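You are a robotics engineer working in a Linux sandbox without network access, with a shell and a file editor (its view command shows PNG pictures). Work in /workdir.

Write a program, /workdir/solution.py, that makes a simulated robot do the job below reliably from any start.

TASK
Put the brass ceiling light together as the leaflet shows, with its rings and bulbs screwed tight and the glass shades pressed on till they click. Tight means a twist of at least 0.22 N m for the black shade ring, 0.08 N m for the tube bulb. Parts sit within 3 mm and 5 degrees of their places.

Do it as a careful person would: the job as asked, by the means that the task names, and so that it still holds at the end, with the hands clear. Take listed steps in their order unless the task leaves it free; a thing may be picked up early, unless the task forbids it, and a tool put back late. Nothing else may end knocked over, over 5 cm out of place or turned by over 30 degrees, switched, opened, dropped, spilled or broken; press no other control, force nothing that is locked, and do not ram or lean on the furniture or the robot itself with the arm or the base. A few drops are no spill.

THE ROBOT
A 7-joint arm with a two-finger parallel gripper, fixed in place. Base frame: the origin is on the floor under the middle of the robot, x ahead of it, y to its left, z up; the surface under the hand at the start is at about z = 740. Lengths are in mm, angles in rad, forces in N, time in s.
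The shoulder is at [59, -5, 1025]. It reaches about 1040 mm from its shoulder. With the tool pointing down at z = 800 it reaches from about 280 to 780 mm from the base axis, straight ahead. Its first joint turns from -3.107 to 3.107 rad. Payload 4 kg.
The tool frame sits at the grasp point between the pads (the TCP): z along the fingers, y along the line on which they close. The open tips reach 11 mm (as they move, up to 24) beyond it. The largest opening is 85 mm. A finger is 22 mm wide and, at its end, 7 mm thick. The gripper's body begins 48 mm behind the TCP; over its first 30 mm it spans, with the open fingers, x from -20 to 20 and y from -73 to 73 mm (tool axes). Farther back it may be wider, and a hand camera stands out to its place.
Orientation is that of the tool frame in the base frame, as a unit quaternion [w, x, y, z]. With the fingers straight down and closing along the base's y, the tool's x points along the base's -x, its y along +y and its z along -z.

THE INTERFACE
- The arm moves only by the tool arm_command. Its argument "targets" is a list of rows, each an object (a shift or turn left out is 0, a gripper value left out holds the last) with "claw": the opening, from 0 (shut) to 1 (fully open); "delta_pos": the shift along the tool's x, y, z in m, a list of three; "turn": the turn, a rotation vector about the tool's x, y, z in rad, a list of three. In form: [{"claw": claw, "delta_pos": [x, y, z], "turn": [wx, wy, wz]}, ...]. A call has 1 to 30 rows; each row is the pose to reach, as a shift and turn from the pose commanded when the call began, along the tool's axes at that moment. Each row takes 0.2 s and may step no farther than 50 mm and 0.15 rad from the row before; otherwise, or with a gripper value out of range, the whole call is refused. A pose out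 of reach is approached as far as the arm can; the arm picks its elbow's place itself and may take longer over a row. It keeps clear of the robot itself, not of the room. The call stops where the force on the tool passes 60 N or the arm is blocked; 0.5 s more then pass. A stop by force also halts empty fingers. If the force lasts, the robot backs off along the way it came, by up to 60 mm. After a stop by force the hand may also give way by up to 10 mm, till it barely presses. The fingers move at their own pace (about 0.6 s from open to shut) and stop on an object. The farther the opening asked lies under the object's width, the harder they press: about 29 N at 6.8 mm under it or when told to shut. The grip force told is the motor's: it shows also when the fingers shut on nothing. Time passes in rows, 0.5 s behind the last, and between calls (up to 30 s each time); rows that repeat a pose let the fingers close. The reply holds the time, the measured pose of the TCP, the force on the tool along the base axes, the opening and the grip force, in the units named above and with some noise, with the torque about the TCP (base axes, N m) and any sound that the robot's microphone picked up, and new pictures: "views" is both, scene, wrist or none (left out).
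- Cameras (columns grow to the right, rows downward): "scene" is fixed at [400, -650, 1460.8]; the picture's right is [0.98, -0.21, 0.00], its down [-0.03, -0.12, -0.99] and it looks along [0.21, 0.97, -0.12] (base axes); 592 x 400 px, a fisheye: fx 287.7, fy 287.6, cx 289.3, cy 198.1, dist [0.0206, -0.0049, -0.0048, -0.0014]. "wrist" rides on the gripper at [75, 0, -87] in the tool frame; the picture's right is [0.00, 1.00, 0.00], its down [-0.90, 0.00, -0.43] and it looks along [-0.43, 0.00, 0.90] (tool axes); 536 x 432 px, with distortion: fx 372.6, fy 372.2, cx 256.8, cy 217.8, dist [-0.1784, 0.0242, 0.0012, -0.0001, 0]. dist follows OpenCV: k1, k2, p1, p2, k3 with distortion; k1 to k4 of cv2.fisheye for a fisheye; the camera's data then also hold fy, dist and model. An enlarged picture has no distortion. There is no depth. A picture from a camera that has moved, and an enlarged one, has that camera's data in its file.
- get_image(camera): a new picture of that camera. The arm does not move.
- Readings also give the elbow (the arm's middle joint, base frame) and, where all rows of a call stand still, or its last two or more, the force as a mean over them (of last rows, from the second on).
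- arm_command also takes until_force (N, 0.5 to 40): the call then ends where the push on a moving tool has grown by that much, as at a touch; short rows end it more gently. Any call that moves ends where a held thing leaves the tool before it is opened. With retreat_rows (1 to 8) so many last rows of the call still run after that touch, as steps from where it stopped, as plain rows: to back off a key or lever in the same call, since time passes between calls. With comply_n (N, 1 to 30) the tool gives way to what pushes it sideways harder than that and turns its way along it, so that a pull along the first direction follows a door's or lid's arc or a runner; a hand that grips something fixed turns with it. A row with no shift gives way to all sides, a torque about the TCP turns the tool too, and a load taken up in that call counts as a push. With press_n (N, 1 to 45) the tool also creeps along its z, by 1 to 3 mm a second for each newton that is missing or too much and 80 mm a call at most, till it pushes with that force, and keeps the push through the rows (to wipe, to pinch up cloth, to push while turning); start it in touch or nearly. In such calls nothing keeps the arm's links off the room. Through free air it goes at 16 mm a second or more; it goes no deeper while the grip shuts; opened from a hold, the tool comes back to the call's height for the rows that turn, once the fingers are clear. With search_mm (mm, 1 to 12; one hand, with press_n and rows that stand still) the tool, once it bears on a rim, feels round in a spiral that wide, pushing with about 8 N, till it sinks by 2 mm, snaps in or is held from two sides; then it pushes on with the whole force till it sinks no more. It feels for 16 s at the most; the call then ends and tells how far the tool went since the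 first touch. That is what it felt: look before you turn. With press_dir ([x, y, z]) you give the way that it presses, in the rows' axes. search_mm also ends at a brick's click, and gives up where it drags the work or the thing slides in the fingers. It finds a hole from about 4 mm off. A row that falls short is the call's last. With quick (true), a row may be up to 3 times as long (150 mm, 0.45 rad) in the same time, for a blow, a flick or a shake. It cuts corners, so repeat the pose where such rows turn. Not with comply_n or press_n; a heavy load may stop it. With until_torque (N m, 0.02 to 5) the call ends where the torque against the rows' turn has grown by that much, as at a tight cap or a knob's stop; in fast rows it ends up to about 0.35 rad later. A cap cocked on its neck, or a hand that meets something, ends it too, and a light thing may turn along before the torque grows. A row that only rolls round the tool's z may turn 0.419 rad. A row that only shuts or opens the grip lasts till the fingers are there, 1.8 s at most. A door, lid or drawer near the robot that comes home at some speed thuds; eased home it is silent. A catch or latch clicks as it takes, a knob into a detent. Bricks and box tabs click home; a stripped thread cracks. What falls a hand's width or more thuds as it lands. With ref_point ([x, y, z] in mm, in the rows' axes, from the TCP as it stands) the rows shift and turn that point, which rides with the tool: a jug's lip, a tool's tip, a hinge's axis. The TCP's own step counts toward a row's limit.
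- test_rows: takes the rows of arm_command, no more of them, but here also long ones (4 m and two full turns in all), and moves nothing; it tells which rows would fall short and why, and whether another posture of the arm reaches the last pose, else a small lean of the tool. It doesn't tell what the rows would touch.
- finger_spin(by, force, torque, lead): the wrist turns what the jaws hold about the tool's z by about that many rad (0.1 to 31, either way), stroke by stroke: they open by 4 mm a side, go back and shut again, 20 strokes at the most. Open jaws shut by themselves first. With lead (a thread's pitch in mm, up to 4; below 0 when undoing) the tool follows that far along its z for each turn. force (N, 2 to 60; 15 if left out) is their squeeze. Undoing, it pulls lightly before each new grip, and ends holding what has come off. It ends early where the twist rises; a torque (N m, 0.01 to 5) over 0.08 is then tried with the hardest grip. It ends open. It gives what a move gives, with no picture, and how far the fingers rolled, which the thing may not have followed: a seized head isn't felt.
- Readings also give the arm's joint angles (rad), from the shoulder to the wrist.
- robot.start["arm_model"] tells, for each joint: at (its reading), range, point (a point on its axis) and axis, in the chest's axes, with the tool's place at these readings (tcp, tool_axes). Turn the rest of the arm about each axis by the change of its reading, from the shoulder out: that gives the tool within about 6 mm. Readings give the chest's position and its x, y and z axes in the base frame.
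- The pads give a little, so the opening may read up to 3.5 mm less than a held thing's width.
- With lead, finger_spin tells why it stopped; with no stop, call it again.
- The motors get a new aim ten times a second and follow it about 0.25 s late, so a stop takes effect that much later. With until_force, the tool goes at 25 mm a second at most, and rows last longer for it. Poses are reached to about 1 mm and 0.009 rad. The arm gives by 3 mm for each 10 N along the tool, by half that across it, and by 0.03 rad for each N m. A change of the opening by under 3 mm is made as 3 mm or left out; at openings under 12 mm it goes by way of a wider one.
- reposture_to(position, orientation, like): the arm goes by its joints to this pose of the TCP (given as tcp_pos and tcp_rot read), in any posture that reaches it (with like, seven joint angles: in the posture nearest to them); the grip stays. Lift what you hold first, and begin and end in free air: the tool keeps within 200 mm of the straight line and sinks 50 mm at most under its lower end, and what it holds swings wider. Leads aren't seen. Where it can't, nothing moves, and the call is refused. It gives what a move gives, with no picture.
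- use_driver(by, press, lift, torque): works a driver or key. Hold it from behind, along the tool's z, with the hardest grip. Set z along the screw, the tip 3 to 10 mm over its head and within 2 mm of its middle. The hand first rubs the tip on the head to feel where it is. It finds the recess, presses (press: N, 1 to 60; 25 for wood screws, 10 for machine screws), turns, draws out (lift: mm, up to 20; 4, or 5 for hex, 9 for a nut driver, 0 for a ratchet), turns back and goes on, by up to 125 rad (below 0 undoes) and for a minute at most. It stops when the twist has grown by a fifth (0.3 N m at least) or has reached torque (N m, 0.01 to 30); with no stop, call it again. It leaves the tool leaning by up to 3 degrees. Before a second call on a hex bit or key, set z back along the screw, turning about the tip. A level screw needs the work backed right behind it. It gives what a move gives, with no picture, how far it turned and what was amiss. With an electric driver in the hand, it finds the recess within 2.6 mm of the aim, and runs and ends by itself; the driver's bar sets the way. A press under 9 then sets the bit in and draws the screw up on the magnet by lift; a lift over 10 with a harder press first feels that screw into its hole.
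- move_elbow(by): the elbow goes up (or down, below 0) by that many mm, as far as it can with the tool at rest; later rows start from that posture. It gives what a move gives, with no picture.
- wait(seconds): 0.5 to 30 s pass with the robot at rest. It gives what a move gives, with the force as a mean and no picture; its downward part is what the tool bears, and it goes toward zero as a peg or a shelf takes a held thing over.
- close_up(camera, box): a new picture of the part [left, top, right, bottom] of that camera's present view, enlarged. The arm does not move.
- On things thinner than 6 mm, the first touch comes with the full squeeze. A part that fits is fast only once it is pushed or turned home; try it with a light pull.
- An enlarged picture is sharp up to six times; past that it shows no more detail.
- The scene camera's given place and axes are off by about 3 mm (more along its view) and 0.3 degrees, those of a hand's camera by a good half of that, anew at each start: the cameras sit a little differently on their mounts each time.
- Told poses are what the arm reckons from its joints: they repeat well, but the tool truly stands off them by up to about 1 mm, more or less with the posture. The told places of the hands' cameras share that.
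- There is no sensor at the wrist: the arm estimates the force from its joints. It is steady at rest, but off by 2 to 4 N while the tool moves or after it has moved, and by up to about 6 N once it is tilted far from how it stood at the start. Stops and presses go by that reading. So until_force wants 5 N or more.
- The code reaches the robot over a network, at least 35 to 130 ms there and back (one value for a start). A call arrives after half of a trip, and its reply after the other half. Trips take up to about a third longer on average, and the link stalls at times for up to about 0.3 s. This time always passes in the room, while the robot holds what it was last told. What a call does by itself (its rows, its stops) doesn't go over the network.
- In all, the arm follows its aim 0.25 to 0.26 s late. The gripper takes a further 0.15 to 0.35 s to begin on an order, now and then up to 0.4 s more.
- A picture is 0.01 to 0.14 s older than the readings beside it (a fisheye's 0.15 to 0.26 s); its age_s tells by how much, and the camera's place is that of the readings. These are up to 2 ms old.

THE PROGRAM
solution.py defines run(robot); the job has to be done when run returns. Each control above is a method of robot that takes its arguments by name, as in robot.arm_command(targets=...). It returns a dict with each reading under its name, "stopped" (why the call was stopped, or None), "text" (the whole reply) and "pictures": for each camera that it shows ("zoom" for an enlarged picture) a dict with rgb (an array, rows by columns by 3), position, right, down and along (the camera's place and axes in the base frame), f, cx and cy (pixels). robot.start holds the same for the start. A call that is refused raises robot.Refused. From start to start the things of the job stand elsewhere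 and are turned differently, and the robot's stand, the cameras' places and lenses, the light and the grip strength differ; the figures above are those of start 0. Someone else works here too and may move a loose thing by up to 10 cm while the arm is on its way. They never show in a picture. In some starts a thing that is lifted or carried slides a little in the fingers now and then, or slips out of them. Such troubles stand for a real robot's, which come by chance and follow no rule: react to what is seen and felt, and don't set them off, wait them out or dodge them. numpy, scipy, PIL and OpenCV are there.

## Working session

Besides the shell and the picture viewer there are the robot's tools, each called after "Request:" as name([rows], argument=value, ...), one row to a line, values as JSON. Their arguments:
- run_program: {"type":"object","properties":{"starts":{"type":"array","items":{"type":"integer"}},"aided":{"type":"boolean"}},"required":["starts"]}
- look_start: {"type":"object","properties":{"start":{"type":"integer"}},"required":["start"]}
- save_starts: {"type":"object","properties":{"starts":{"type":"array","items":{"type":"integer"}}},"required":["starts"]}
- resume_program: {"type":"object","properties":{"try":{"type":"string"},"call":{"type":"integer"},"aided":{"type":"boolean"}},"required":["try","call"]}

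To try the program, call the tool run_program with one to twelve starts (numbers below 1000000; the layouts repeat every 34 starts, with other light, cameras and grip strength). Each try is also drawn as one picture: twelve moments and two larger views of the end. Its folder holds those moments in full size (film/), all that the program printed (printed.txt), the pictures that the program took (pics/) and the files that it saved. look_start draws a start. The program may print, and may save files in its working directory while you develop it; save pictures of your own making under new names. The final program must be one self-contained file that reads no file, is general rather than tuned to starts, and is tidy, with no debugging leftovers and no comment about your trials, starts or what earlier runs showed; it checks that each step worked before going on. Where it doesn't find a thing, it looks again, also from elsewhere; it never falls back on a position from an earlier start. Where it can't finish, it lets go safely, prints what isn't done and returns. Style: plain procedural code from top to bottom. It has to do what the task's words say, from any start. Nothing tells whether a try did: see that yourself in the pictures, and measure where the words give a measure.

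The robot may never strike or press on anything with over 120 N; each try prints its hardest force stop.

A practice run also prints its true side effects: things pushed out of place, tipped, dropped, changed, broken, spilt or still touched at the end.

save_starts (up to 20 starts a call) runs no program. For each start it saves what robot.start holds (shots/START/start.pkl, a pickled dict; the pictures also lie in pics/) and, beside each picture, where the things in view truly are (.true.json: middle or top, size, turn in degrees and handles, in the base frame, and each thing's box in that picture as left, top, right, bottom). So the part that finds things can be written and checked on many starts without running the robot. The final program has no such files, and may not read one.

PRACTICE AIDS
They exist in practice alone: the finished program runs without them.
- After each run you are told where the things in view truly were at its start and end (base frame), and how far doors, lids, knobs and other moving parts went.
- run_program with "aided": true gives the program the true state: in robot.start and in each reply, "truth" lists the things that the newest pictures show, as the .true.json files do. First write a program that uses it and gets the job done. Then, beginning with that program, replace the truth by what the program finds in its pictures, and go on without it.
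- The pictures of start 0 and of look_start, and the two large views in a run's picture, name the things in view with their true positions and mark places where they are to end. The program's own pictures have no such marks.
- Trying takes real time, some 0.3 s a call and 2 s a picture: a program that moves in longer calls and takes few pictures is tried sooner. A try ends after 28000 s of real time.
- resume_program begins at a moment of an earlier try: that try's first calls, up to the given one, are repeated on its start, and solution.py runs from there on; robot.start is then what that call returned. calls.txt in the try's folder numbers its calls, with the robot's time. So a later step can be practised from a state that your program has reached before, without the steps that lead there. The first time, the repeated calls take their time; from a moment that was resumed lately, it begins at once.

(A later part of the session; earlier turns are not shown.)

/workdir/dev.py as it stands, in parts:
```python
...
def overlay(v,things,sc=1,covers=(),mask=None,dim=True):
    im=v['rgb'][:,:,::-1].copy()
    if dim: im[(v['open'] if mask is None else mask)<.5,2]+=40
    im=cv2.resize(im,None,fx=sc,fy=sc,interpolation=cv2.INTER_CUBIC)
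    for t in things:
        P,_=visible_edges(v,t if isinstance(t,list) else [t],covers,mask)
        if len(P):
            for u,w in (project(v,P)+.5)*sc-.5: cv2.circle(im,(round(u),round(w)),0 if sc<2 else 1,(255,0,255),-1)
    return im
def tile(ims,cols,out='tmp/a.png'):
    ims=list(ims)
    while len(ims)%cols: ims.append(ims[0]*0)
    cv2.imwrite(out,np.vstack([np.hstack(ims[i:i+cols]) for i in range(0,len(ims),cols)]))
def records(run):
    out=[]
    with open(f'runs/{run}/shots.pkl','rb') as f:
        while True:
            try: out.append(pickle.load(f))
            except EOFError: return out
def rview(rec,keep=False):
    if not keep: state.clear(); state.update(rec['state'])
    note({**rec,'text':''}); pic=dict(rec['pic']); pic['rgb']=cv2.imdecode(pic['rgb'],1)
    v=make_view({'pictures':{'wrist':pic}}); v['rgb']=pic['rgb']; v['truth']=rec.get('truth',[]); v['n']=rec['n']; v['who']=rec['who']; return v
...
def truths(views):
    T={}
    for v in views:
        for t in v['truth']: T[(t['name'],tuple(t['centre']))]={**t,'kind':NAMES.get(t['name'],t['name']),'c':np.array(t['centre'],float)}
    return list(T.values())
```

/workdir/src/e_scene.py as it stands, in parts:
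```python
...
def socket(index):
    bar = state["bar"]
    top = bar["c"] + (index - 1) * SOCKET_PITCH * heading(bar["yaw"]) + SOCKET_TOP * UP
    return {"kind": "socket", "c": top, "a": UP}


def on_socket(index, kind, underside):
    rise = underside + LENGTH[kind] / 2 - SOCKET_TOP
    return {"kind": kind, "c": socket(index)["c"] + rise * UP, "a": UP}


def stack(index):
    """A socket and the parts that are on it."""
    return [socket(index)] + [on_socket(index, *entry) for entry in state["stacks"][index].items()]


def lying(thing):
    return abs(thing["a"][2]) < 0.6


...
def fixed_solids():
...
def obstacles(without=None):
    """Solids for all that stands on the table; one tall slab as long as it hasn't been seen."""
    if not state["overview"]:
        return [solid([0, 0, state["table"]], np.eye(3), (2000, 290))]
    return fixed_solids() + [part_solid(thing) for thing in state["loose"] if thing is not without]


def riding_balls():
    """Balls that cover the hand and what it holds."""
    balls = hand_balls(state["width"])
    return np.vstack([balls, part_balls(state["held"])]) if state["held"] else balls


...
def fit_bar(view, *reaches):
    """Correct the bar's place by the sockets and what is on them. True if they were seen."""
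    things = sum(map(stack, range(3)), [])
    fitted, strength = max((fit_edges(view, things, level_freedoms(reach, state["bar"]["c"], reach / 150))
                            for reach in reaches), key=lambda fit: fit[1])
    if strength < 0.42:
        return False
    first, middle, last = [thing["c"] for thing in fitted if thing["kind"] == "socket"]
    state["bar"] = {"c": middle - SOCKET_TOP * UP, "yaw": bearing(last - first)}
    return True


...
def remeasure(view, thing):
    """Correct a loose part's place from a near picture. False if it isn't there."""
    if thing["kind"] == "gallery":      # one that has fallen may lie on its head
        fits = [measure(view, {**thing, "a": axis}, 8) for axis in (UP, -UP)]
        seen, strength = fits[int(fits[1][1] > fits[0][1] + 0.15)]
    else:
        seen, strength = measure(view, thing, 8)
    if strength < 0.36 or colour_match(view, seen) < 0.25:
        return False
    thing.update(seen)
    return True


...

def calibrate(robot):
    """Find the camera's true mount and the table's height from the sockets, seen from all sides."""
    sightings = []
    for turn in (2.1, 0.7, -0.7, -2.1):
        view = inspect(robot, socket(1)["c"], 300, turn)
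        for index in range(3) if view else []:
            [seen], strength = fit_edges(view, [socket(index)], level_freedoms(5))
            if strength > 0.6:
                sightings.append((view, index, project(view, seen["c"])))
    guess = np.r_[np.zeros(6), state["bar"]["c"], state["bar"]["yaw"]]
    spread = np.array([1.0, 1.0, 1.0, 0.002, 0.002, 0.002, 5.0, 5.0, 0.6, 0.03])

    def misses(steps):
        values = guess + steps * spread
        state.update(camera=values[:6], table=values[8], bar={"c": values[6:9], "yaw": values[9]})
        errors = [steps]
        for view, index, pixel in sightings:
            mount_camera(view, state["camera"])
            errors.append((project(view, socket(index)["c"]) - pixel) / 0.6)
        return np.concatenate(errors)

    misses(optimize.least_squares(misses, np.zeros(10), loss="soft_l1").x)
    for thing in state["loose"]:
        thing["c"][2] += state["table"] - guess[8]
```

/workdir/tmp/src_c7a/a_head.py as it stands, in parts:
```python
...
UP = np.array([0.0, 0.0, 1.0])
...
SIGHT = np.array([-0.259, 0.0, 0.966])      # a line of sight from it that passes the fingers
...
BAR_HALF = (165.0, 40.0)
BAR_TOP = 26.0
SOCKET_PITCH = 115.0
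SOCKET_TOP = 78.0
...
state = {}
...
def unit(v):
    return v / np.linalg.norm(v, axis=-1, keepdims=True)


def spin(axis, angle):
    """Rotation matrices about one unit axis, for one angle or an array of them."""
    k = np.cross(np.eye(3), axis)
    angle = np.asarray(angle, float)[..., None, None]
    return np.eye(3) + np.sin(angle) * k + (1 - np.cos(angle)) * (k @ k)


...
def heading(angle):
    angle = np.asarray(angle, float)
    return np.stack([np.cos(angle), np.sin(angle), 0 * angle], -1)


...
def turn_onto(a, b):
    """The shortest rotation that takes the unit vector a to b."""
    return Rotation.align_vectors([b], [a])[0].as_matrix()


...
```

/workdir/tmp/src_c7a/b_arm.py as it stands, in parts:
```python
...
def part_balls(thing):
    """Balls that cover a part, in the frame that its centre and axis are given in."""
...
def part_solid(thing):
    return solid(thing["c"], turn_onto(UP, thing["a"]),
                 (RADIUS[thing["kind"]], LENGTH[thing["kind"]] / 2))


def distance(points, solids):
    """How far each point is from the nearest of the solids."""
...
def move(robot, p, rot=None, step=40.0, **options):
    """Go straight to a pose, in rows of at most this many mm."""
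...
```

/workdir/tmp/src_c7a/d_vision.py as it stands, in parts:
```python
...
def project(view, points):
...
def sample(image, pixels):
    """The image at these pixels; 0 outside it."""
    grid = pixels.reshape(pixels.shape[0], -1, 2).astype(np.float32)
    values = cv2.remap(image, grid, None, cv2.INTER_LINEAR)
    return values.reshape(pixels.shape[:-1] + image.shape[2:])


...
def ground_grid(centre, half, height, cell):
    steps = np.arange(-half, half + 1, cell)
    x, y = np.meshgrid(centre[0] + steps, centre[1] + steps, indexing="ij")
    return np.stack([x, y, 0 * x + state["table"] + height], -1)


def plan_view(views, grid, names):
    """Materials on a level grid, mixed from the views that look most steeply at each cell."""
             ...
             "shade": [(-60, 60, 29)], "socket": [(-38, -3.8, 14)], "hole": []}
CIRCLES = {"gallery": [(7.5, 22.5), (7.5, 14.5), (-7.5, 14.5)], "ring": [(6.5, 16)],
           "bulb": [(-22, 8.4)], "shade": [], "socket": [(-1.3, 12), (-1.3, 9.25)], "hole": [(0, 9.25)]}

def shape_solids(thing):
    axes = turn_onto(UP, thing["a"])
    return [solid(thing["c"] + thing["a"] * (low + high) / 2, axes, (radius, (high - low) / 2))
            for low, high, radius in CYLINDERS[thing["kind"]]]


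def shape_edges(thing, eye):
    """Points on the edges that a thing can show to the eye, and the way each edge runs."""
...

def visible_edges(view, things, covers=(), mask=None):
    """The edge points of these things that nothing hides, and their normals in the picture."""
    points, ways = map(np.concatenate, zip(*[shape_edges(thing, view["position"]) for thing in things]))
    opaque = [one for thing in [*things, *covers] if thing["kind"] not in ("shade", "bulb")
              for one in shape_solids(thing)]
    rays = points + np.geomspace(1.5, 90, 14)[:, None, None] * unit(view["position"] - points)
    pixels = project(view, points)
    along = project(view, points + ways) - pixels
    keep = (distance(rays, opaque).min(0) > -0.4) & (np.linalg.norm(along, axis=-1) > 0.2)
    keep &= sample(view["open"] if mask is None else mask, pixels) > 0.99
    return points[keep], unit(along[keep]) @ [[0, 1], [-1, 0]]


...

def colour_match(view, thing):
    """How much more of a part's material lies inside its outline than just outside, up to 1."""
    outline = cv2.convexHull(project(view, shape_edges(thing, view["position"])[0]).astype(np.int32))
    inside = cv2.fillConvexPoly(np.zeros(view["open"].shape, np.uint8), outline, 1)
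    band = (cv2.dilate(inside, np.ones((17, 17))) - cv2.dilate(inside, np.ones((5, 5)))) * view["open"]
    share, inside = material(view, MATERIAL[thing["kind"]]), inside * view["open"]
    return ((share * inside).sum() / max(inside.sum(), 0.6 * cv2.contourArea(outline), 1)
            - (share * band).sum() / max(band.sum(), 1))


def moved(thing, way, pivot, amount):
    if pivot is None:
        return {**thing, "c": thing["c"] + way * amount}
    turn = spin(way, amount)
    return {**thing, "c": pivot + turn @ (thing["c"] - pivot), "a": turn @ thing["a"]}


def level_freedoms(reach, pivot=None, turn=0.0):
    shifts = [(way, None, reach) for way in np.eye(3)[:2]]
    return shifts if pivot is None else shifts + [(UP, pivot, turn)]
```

View /workdir/tmp/a.png

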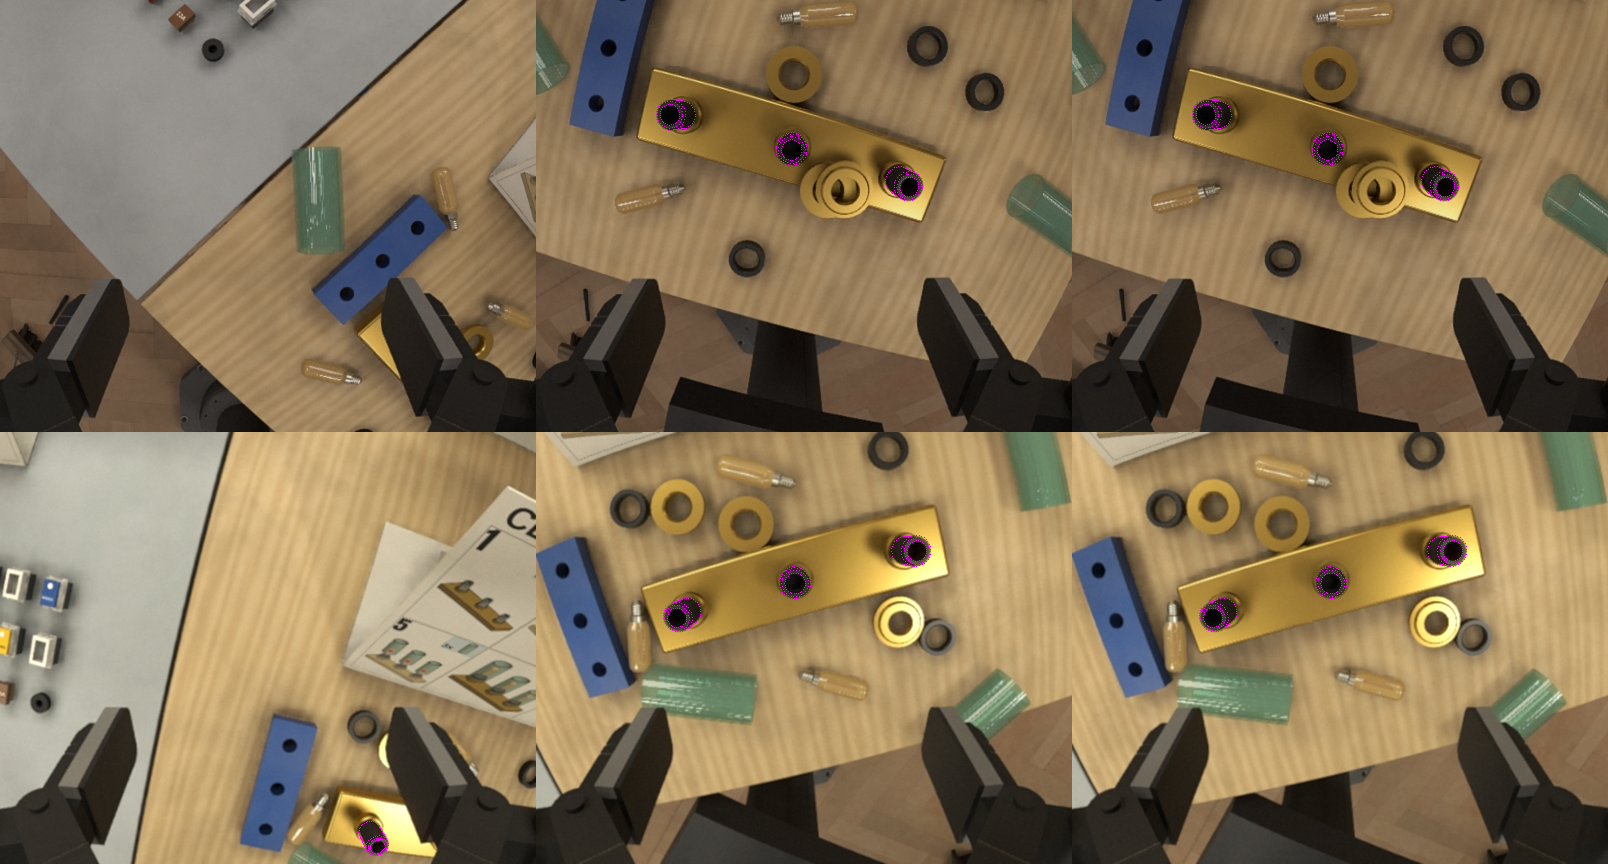

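```bash
cd /workdir; python3 - <<'E'
import re
p='src/d_vision.py'; s=open(p).read()
old=s[s.index('def visible_edges('):s.index('def colour_match')]
new='''def visible_edges(view, things, covers=()):
    """The edge points of these things that nothing hides, and their normals in the picture."""
    points, ways = map(np.concatenate, zip(*[shape_edges(thing, view["position"]) for thing in things]))
    opaque = [one for thing in [*things, *covers] if thing["kind"] not in ("shade", "bulb")
              for one in shape_solids(thing)]
    rays = points + np.geomspace(1.5, 90, 14)[:, None, None] * unit(view["position"] - points)
    pixels = project(view, points)
    along = project(view, points + ways) - pixels
    keep = (distance(rays, opaque).min(0) > -0.4) & (np.linalg.norm(along, axis=-1) > 0.2)
    keep &= sample(view["open"], pixels) > 0.99
    return points[keep], unit(along[keep]) @ [[0, 1], [-1, 0]]


def edge_strengths(view, things, freedoms, trials, covers):
    """The mean strength of the picture's edges under those of the things, for each trial move."""
    points, normals = visible_edges(view, things, covers)
    if len(points) < 25:
        return np.zeros(len(trials))
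    pixels = project(view, points)
    flows = [way if pivot is None else np.cross(way, points - pivot) for way, pivot, _ in freedoms]
    gain = np.stack([((project(view, points + 0.01 * flow) - pixels) * normals).sum(-1) * 100
                     for flow in flows], -1)
    swing = np.abs(gain) * trials.max(0)
    span = swing.sum(1).max() + 6
    offsets = np.arange(-span, span, 0.25)
    profile = sample(view["colour"], pixels[:, None] + offsets[:, None] * normals[:, None]) * CONTRAST
    blur = max(swing.mean(0).max() / LEVELS[len(freedoms)] * 1.2, 0.5)
    slope = np.linalg.norm(ndimage.gaussian_filter1d(profile, 2.5, 1, order=1), axis=-1) * 4
    edge = ndimage.gaussian_filter1d(slope / (slope + 0.1), blur * 4, 1)
    return edge[np.arange(len(points)), np.rint((trials @ gain.T + span) * 4).astype(int)].mean(1)


def fit_edges(views, things, freedoms, covers=()):
    """Move things together till their edges lie on those of the pictures.

    Each freedom is (way, pivot, reach): a shift along the way if the pivot is None, else a turn.
    Returns the moved things and the mean strength of the edges under them, from 0 to 1.
    """
    shares = np.linspace(-1, 1, LEVELS[len(freedoms)])
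    shares = np.array(list(itertools.product(shares, repeat=len(freedoms))))
    for narrowing in (1.0, 0.35, 0.12, 0.04):
        trials = shares * [reach for _, _, reach in freedoms] * narrowing
        scores = np.mean([edge_strengths(view, things, freedoms, trials, covers) for view in views], 0)
        best = np.argmax(scores - 0.01 * narrowing * (shares ** 2).sum(1))
        for (way, pivot, _), amount in zip(freedoms, trials[best]):
            things = [moved(thing, way, pivot, amount) for thing in things]
    return things, scores[best]


'''
s=s.replace(old,new)
s=s.replace('''

def shape_solids(thing):''','''
# The weights of the colour channels in an edge, and the steps to try for each of so many freedoms.
CONTRAST = np.float32([1.0, 3.0, 2.5])
LEVELS = {1: 41, 2: 21, 3: 15, 5: 5}


def shape_solids(thing):''')
open(p,'w').write(s)
for p in ('src/e_scene.py','src/g_handle.py'):
    s=open(p).read(); s=s.replace('fit_edges(view,','fit_edges([view],'); open(p,'w').write(s)
s=open('dev.py').read().replace('covers,mask)','covers)'); open('dev.py','w').write(s)
E
cat > tmp/stray0.py <<'E'
exec(open('dev.py').read())
def free(thing,reach,turn):
    return [(w,None,reach) for w in np.eye(3)]+[(w,thing['c'],turn) for w in turn_onto(UP,thing['a']).T[:2]]
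ims=[]
rng=np.random.default_rng(0)
for s in (0,2,3,5,6,8,9,10,12):
    R=records(f'032_start{s}')
    k=[i for i,r in enumerate(R) if r['who'].startswith('_run_code')][0]
    T=[t for t in truths([{'truth':R[k]['truth']}]) if t['kind']=='gallery' and t['c'][2]>749]
    near=R[k+1:]
    for t in T:
        V=[rview(r) for r in near]
        V=[v for v in V if np.linalg.norm(project(v,t['c'])-project(v,v['position']+v['rot']@SIGHT*260))<15]
        t0=time.process_time()
        seed=t['c']+np.r_[rng.normal(0,4,2),0]
        fits=[]
        axes=[UP]+[spin(heading(a),tilt)@UP for tilt,n in ((0.5,6),(1.0,8)) for a in np.arange(n)*2*np.pi/n]
        for ax in axes:
          for rise in ([32] if ax[2]==1 and t['c'][2]>765 else [7.5+22*np.hypot(*ax[:2])]):
            for sg in (1,-1):
                g={'kind':'gallery','c':np.r_[seed[:2],740+rise],'a':sg*ax}
                [f],st=fit_edges(V,[g],free(g,9,0.3),sum(map(stack,range(3)),[]))
                fits.append((st,f))
        fits.sort(key=lambda x:-x[0]); st,f=fits[0]
        oth=[x for x in fits if x[1]['a']@f['a']<0][0]
        print(s,len(V),t['c'],f['c']-t['c'],f['a'],round(st,3),'n near best',sum(x[0]>st-.02 for x in fits),'other side',round(oth[0],3),'cpu',round(time.process_time()-t0,1),flush=True)
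        for v in V[:2]:
            im=overlay(v,[f],3,dim=False); u,w=project(v,t['c'])*3
            ims.append(cv2.getRectSubPix(im,(300,300),(float(u),float(w))))
tile(ims,6)
E
OMP_NUM_THREADS=1 python3 tmp/stray0.py
```

```text
0 3 [532. -91. 756.] [-0.38  0.79 -1.05] [ 0.35 -0.18 -0.92] 0.732 n near best 5 other side 0.466 cpu 3.7
0 3 [ 590. -179.  772.] [ 0.01  0.38 -2.35] [ 0.31 -0.05 -0.95] 0.626 n near best 4 other side 0.474 cpu 3.4
2 3 [575.   2. 772.] [ 1.08 -1.38 -0.79] [-0.   -0.05 -1.  ] 0.581 n near best 2 other side 0.445 cpu 3.4
3 3 [693.  27. 760.] [-1.15  0.99 -1.86] [-0.66 -0.01 -0.75] 0.734 n near best 2 other side 0.527 cpu 3.5
5 3 [575. 103. 761.] [ 2.06 -0.45 -4.17] [ 0.52 -0.01 -0.86] 0.668 n near best 5 other side 0.65 cpu 3.4
5 3 [ 568. -174.  760.] [ 1.56 -0.32 -4.89] [ 0.45  0.01 -0.89] 0.686 n near best 5 other side 0.667 cpu 3.4
6 3 [606.  42. 772.] [ 1.27  0.17 -1.36] [-0.  0. -1.] 0.629 n near best 1 other side 0.454 cpu 3.3
6 3 [522. 146. 756.] [ 2.19  0.39 -0.98] [ 0.38 -0.12 -0.92] 0.751 n near best 2 other side 0.442 cpu 3.3
8 3 [569. 159. 756.] [ 1.59 -0.21 -1.23] [ 0.01 -0.41 -0.91] 0.735 n near best 2 other side 0.506 cpu 3.3
8 3 [599. -92. 772.] [ 1.12 -0.01  1.18] [-0.03  0.02  1.  ] 0.561 n near best 2 other side 0.518 cpu 3.2
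9 3 [507.  -3. 755.] [ 2.99  0.15 -1.63] [ 0.35 -0.28 -0.9 ] 0.677 n near best 8 other side 0.672 cpu 3.3
10 3 [ 531. -118.  772.] [ -2.7   -1.34 -12.04] [0.23 0.11 0.97] 0.511 n near best 7 other side 0.5 cpu 3.4
12 3 [609.  -5. 772.] [ 0.69 -0.42 -0.37] [ 0.01 -0.05  1.  ] 0.597 n near best 1 other side 0.564 cpu 3.3
12 3 [673. 254. 760.] [ 0.45 -0.65 -2.54] [-0.   -0.62 -0.79] 0.722 n near best 2 other side 0.517 cpu 3.3
```

View /workdir/tmp/a.png

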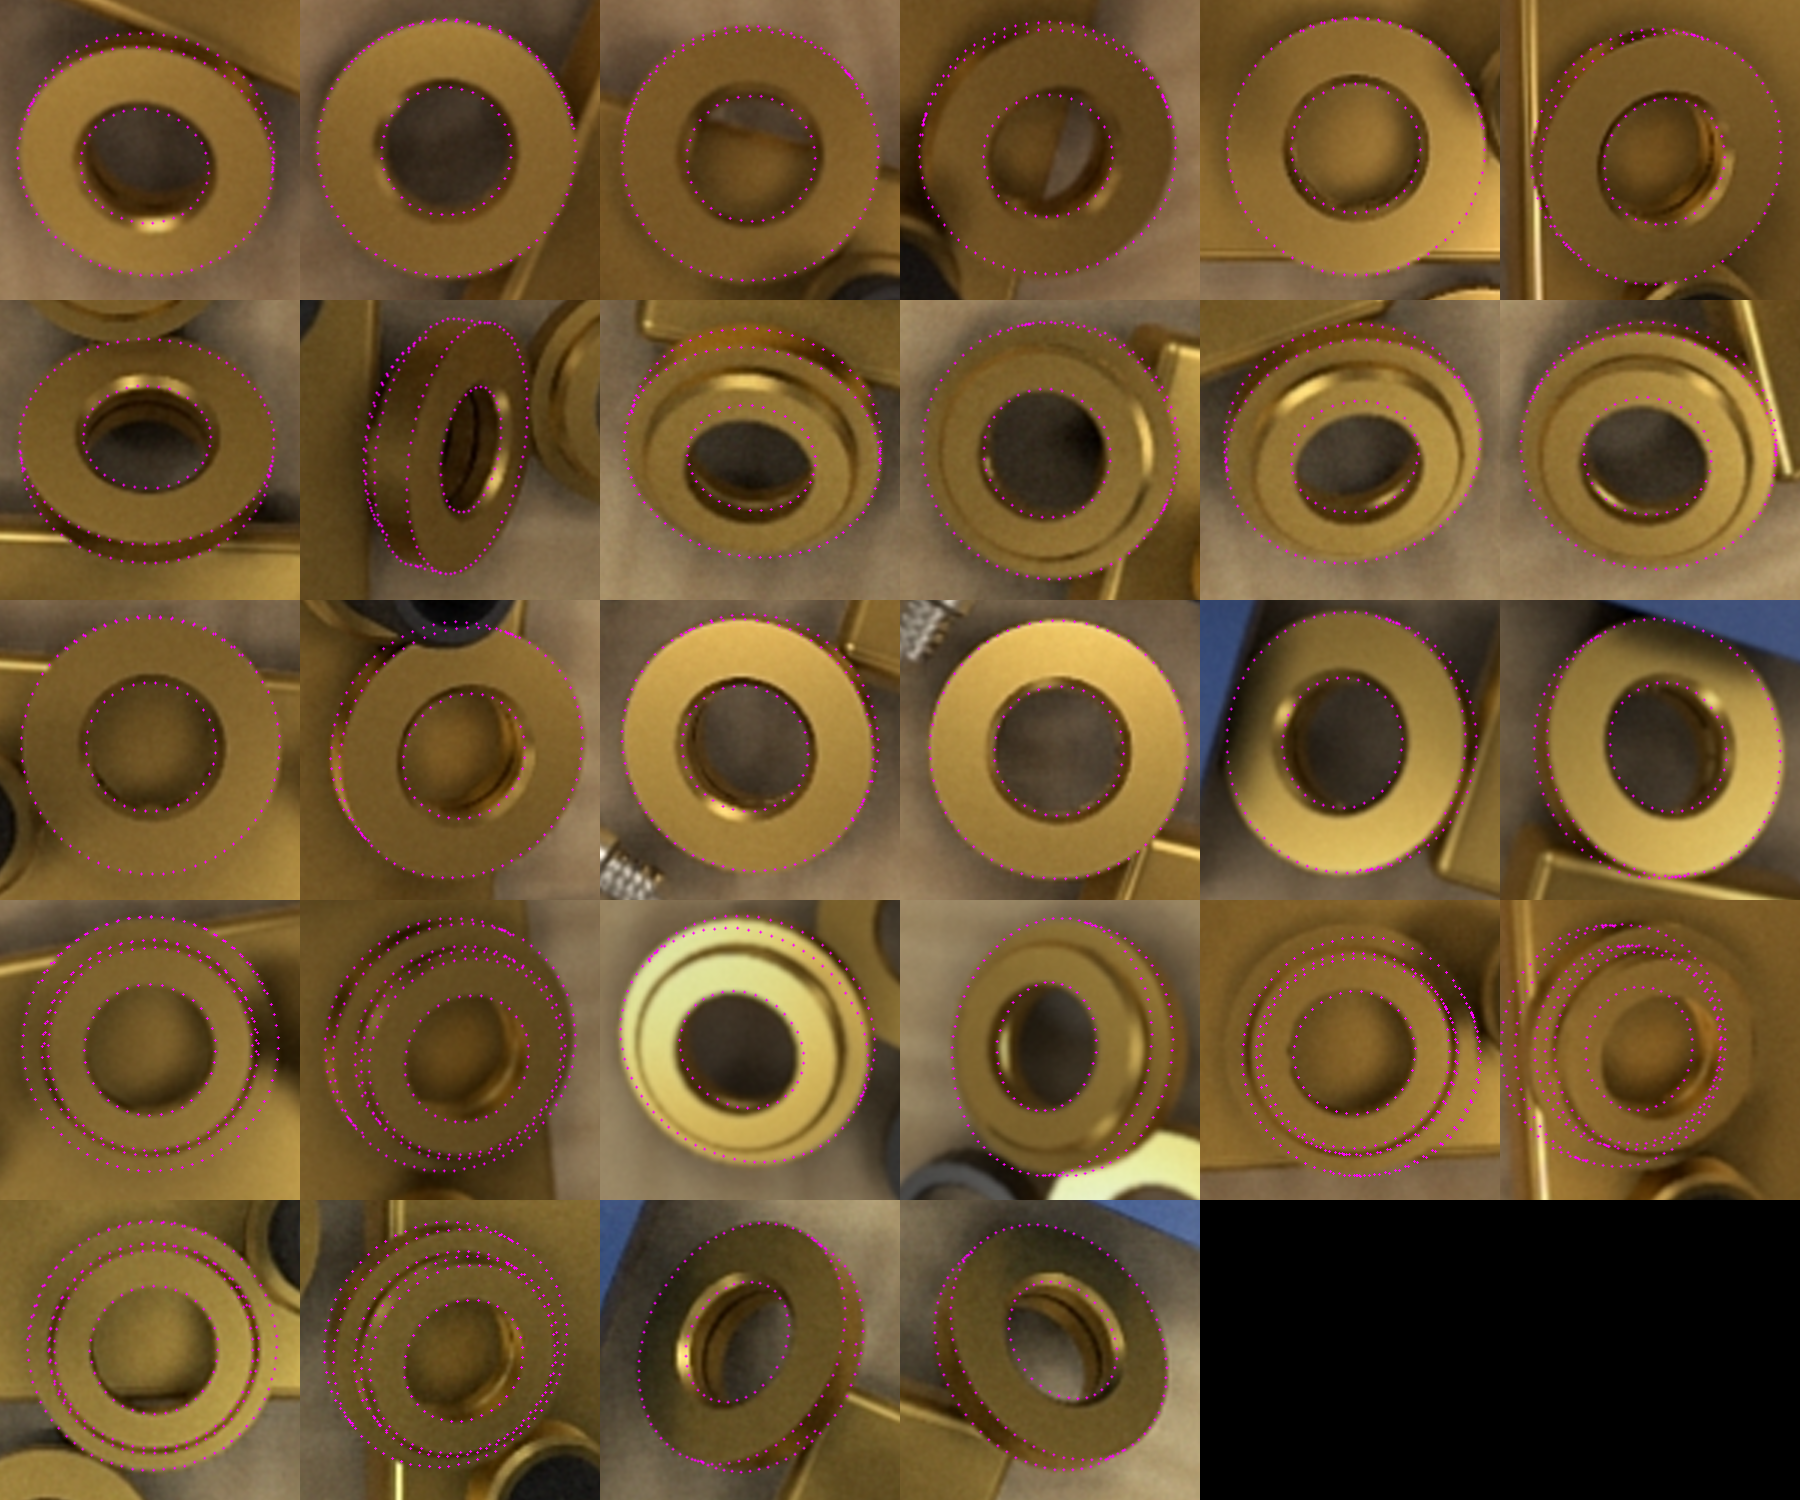

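```bash
cd /workdir; python3 - <<'E'
p='src/d_vision.py'; s=open(p).read()
s=s.replace('''"gallery": [(7.5, 22.5), (7.5, 14.5), (-7.5, 14.5)], "ring": [(6.5, 16)],''','''"gallery": [(7.5, 22.5), (7.5, 14.5), (-7.5, 16)], "ring": [(6.5, 16)],''')
open(p,'w').write(s)

p='src/a_head.py'; s=open(p).read()
s=s.replace("BAR_TOP = 26.0","BAR_TOP = 25.0")
open(p,'w').write(s)

p='src/e_scene.py'; s=open(p).read()
s=s.replace('''def stack(index):
    """A socket and the parts that are on it."""
    return [socket(index)] + [on_socket(index, *entry) for entry in state["stacks"][index].items()]
''','''def stack(index):
    """A socket and the parts that are on it."""
    return [socket(index)] + [on_socket(index, *entry) for entry in state["stacks"][index].items()]


def all_stacks():
    return stack(0) + stack(1) + stack(2)
''')
s=s.replace('''    things = sum(map(stack, range(3)), [])
    fitted, strength = max((fit_edges([view], things, level_freedoms(reach, state["bar"]["c"], reach / 150))
                            for reach in reaches), key=lambda fit: fit[1])
''','''    fits = [fit_edges([view], all_stacks(), level_freedoms(reach, state["bar"]["c"], reach / 150))
            for reach in reaches]
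    fitted, strength = max(fits, key=lambda fit: fit[1])
''')
s=s.replace('''    """Correct a loose part's place from a near picture. False if it isn't there."""
''','''    """Correct a loose part's place from a near picture. False if it isn't there."""
    if thing.get("stray"):
        return True
''')
s=s.replace('''def calibrate(robot):''','''def fit_stray(views, point):
    """The gallery that fits best near a point, however it leans and whichever way up it is."""
    fits = []
    leans = [UP] + [spin(heading(0.9 * k), tilt) @ UP for tilt in (0.5, 1.0) for k in range(7)]
    for lean, side in itertools.product(leans, (1, -1)):
        thing = {"kind": "gallery", "c": point + 22 * math.hypot(*lean[:2]) * UP, "a": side * lean}
        [thing], _ = fit_edges(views, [thing], level_freedoms(25), all_stacks())
        tilts = [(way, thing["c"], 0.3) for way in turn_onto(UP, lean).T[:2]]
        [thing], strength = fit_edges(views, [thing], [(way, None, 6) for way in np.eye(3)] + tilts, all_stacks())
        sunk = max(-3 - gap_around(thing, fixed_solids(), with_table=True), 0)
        fits.append({**thing, "stray": True, "score": strength + 0.04 * side - 0.03 * sunk})
    return max(fits, key=lambda thing: thing["score"])


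def stray_places():
    """Where a fallen gallery may be: at brass that is not accounted for, or between the sockets."""
    grid = ground_grid(state["bar"]["c"], 420, 8, 4)
    maps, _ = plan_view(state["overview"], grid + 8 * UP, ["brass"])
    known = fixed_solids() + [part_solid(thing) for thing in state["loose"] if thing["kind"] == "gallery"]
    brass = ndimage.gaussian_filter(maps["brass"] * (distance(grid, known) > 5), 4)
    peaks = grid[(brass == ndimage.maximum_filter(brass, 9)) & (brass > 0.2)]
    peaks = sorted(peaks, key=lambda peak: distance(peak, known[:1]))[:3]
    return peaks + [socket(1)["c"] + (BAR_TOP + 8 - SOCKET_TOP) * UP + side * 63 * heading(state["bar"]["yaw"])
                    for side in (1, -1)]


def calibrate(robot):''')
s=s.replace('''def riding_balls():''','''def gap_around(thing, solids, with_table=False):
    """The smallest gap between a part and these solids."""
    balls = part_balls(thing)
    gaps = distance(balls[:, :3], solids)
    return (np.minimum(gaps, balls[:, 2] - state["table"] if with_table else gaps) - balls[:, 3]).min()


def riding_balls():''')
open(p,'w').write(s)
E
cat > tmp/stray1.py <<'E'
exec(open('dev.py').read())
ims=[]
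for s in map(int,sys.argv[1:]):
    R=records(f'032_start{s}')
    k=[i for i,r in enumerate(R) if r['who'].startswith('_run_code')][0]
    T=[t for t in truths([{'truth':R[k]['truth']}]) if t['kind']=='gallery']
    over=[rview(r) for r in R[k-11:k-1]]
    near=[rview(r) for r in R[k+1:]]
    cal=[rview(r) for r in R if 'calibrate' in r['who']][:3]
    rview(R[k]); state['overview']=over
    G=[t for t in state['loose'] if t['kind']=='gallery']
    print('start',s,'truth',[t['c'] for t in T]); print('   found',[(t['c'],round(gap_around(t,obstacles(t)),1)) for t in G])
    state['loose']=[t for t in state['loose'] if t['kind']!='gallery' or gap_around(t,obstacles(t))>8]
    for seed in stray_places():
        t=min(T,key=lambda t:np.linalg.norm(t['c']-seed),default=None)
        V=[v for v in near if t and np.linalg.norm(project(v,t['c'])-project(v,v['position']+v['rot']@SIGHT*260))<15 and np.linalg.norm(t['c']-seed)<45]
        if not V and seed[2]>765: V=cal; t=None
        msg=f"   seed {seed} off {t['c']-seed if t else None}"
        if V:
            t0=time.process_time(); f=fit_stray(V,seed)
            msg+=f" fit err {f['c']-(t['c'] if t else seed)} a {f['a']} score {f['score']:.3f} cpu {time.process_time()-t0:.0f}"
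        print(msg,flush=True)
E
(OMP_NUM_THREADS=1 python3 tmp/stray1.py 0 1 2 3 4 5 > tmp/o1.txt 2>&1 & OMP_NUM_THREADS=1 python3 tmp/stray1.py 6 7 8 9 10 12 > tmp/o2.txt 2>&1; wait); cat tmp/o1.txt tmp/o2.txt | sed 's/array//g; s/np.float64//g; s/  */ /g'
```

```text
start 0 truth [([532., -91., 756.]), ([ 590., -179., 772.]), ([587., 89., 747.])]
 found [(([588.46, 91.47, 747.95]), (17.0)), (([531.56, -86.1 , 747.95]), (-1.9))]
 seed [ 608.67 -188.24 747.95] off [-18.67 9.24 24.05] fit err [-1.02 1.08 -3.52] a [ 0.01 0.07 -1. ] score 0.508 cpu 6
 seed [524.67 -88.24 747.95] off [ 7.33 -2.76 8.05] fit err [-0.81 0.71 -0.46] a [ 0.32 -0.18 -0.93] score 0.688 cpu 6
 seed [639.36 -43.65 772.95] off None fit err [-8.16 23.8 18.27] a [-0.39 0.76 0.52] score 0.388 cpu 6
 seed [ 569.98 -148.83 772.95] off [ 20.02 -30.17 -0.95] fit err [ 5.05 24.55 16.96] a [ 0.85 -0.37 0.38] score 0.420 cpu 6
start 1 truth []
 found [(([628.79, 163.69, 748.16]), (-2.5))]
 seed [510.29 98.89 748.16] off None
 seed [634.29 170.89 748.16] off None
 seed [950.29 290.89 748.16] off None
 seed [562.14 213.89 773.16] off None fit err [23.19 39.56 21.3 ] a [0.93 0.22 0.29] score 0.364 cpu 6
 seed [562.44 87.89 773.16] off None fit err [ 18.08 -12.67 18.03] a [ 0.68 -0.5 0.54] score 0.394 cpu 6
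start 2 truth [([575., 2., 772.]), ([507., -31., 747.]), ([673., 257., 747.])]
 found [(([508.61, -31.89, 747.97]), (8.3)), (([673.71, 255.58, 747.97]), (4.0))]
 seed [669.54 252.9 747.97] off [ 3.46 4.1 -0.97]
 seed [965.54 268.9 747.97] off [-292.54 -11.9 -0.97]
 seed [585.33 131.9 772.97] off None fit err [27.48 31.27 17.12] a [0.98 0.13 0.13] score 0.440 cpu 6
 seed [585.75 5.9 772.97] off [-10.75 -3.9 -0.97] fit err [ 1.07 -1.1 0.17] a [ 0.01 -0.01 -1. ] score 0.551 cpu 6
start 3 truth [([452., 18., 747.]), ([746., 35., 747.]), ([693., 27., 760.])]
 found [(([452.32, 18.66, 747.76]), (10.0)), (([747.36, 36.03, 747.76]), (33.9))]
 seed [699.9 26.73 747.76] off [-6.9 0.27 12.24] fit err [-0.24 0.96 -1.1 ] a [-0.64 -0. -0.77] score 0.688 cpu 7
 seed [635.75 133.73 772.76] off None fit err [28.66 25.14 15.52] a [0.98 0.13 0.13] score 0.417 cpu 6
 seed [636.05 7.73 772.76] off None fit err [ 14.08 -24.03 17.47] a [ 0.08 -0.91 0.41] score 0.462 cpu 5
start 4 truth [([320., 116., 747.]), ([546., 357., 747.]), ([169., 365., 747.])]
 found [(([547.61, 356.74, 747.54]), (32.7)), (([168.71, 366.62, 747.54]), (46.6)), (([320.36, 117. , 747.54]), (62.8))]
 seed [374.94 392.12 772.54] off None fit err [ 5.55 22.37 18.87] a [0.38 0.76 0.53] score 0.407 cpu 5
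 seed [461.18 300.26 772.54] off None fit err [ -6.28 -33.53 18.58] a [-0.69 -0.71 0.15] score 0.551 cpu 5
start 5 truth [([725., -55., 747.]), ([575., 103., 761.]), ([ 568., -174., 760.])]
 found [(([717.58, -58.99, 748.74]), (1.6)), (([ 565.18, -175.35, 748.74]), (0.2)), (([575.26, 103.09, 748.74]), (-9.7))]
 seed [570.51 102.34 748.74] off [ 4.49 0.66 12.26] fit err [-1.1 -0.23 0.64] a [-0.51 -0.01 0.86] score 0.690 cpu 6
 seed [ 566.51 -173.66 748.74] off [ 1.49 -0.34 11.26] fit err [-1.45 -0.65 0.48] a [-0.43 0.03 0.9 ] score 0.706 cpu 6
 seed [722.51 -53.66 748.74] off [ 2.49 -1.34 -1.74]
 seed [634.55 33.34 773.74] off None fit err [20.14 16.53 15.53] a [-0.68 -0.41 0.61] score 0.360 cpu 6
 seed [634.47 -92.66 773.74] off None fit err [ 15.44 -25.64 17.59] a [ 0.02 -0.91 0.41] score 0.463 cpu 6
start 6 truth [([606., 42., 772.]), ([655., -44., 747.]), ([522., 146., 756.])]
 found [(([520.83, 145.77, 748.04]), (-0.6)), (([651.66, -49.02, 748.04]), (-4.5))]
 seed [519.11 146.65 748.04] off [ 2.89 -0.65 7.96] fit err [ 1.52 0.19 -0.26] a [ 0.33 -0.14 -0.93] score 0.706 cpu 7
 seed [659.11 -41.35 748.04] off [-4.11 -2.65 -1.04]
 seed [587.04 33.65 773.04] off [18.96 8.35 -1.04] fit err [ 1.34 -0.04 -0.42] a [ 0.02 -0.01 -1. ] score 0.591 cpu 6
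 seed [587.18 -92.35 773.04] off None fit err [ 15.12 -24.63 14.4 ] a [ 0.12 -0.9 0.41] score 0.416 cpu 6
start 7 truth []
 found [(([521.51, 124.45, 748.9 ]), (-1.1)), (([508.85, 396.11, 748.9 ]), (11.4)), (([525.16, 320.93, 748.9 ]), (-6.3))]
 seed [532.81 328.86 748.9 ] off None
 seed [520.81 128.86 748.9 ] off None
 seed [460.06 297.21 773.9 ] off None fit err [ 6.54 22.68 18.45] a [0.29 0.81 0.51] score 0.357 cpu 6
 seed [549.55 208.5 773.9 ] off None fit err [ -0.8 -23.43 17.34] a [ 0. -0.93 0.36] score 0.390 cpu 6
start 8 truth [([569., 159., 756.]), ([599., -92., 772.]), ([687., -4., 747.])]
 found [(([688.63, -0.61, 748.52]), (32.7)), (([568.66, 161.63, 748.52]), (-3.5))]
 seed [570.94 163.13 748.52] off [-1.94 -4.13 7.48] fit err [1.38 0.67 0.26] a [ 0.01 -0.38 -0.93] score 0.677 cpu 6
 seed [586.81 34.13 773.52] off None fit err [27.88 35.73 18.65] a [0.98 0.14 0.13] score 0.476 cpu 6
 seed [587.08 -91.87 773.52] off [11.92 -0.13 -1.52] fit err [1.24 0.14 1.28] a [-0.05 -0.01 1. ] score 0.599 cpu 6
start 9 truth [([507., -3., 755.]), ([534., -49., 747.]), ([ 725., -241., 747.])]
 found [(([507.75, -0.26, 748.03]), (-1.1)), (([ 730.44, -232.59, 748.03]), (12.9)), (([533.97, -49.07, 748.03]), (-1.1))]
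 seed [523.86 -28.28 748.03] off [ 10.14 -20.72 -1.03]
 seed [979.86 -24.28 748.03] off [-254.86 -216.72 -1.03]
 seed [645.4 -25.53 773.03] off None fit err [17.84 14.31 10.52] a [ 0.53 -0.14 0.83] score 0.304 cpu 6
 seed [ 634.33 -151.04 773.03] off None fit err [ 15.46 -16.78 14.42] a [ 0.56 -0.72 0.41] score 0.361 cpu 6
start 10 truth [([ 627., -253., 747.]), ([ 531., -118., 772.]), ([412., 156., 747.])]
 found [(([413.71, 157.02, 747.9 ]), (39.4)), (([ 626.8, -254. , 747.9]), (43.9))]
 seed [974.1 116.81 747.9 ] off [-443.1 -234.81 24.1 ]
 seed [566.01 6.68 772.9 ] off None fit err [21.94 9.92 18.4 ] a [0.82 0.12 0.56] score 0.359 cpu 5
 seed [ 542.19 -117.05 772.9 ] off [-11.19 -0.95 -0.9 ] fit err [ 0.09 -0.08 -0.69] a [-0.01 0.01 1. ] score 0.601 cpu 6
start 12 truth [([553., 23., 747.]), ([609., -5., 772.]), ([673., 254., 760.])]
 found [(([554.99, 30.6 , 747.72]), (11.1)), (([670.07, 260.83, 747.72]), (-3.8))]
 seed [674.94 258.51 747.72] off [-1.94 -4.51 12.28] fit err [ 0.53 -0.2 -2.1 ] a [ 0. -0.62 -0.79] score 0.687 cpu 6
 seed [634.73 133.51 772.72] off None fit err [10.89 20.49 18.27] a [0.38 0.75 0.54] score 0.426 cpu 6
 seed [635.15 7.51 772.72] off [-26.15 -12.51 -0.72] fit err [ 0.21 -1.28 2.43] a [0.12 0.15 0.98] score 0.622 cpu 6
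```

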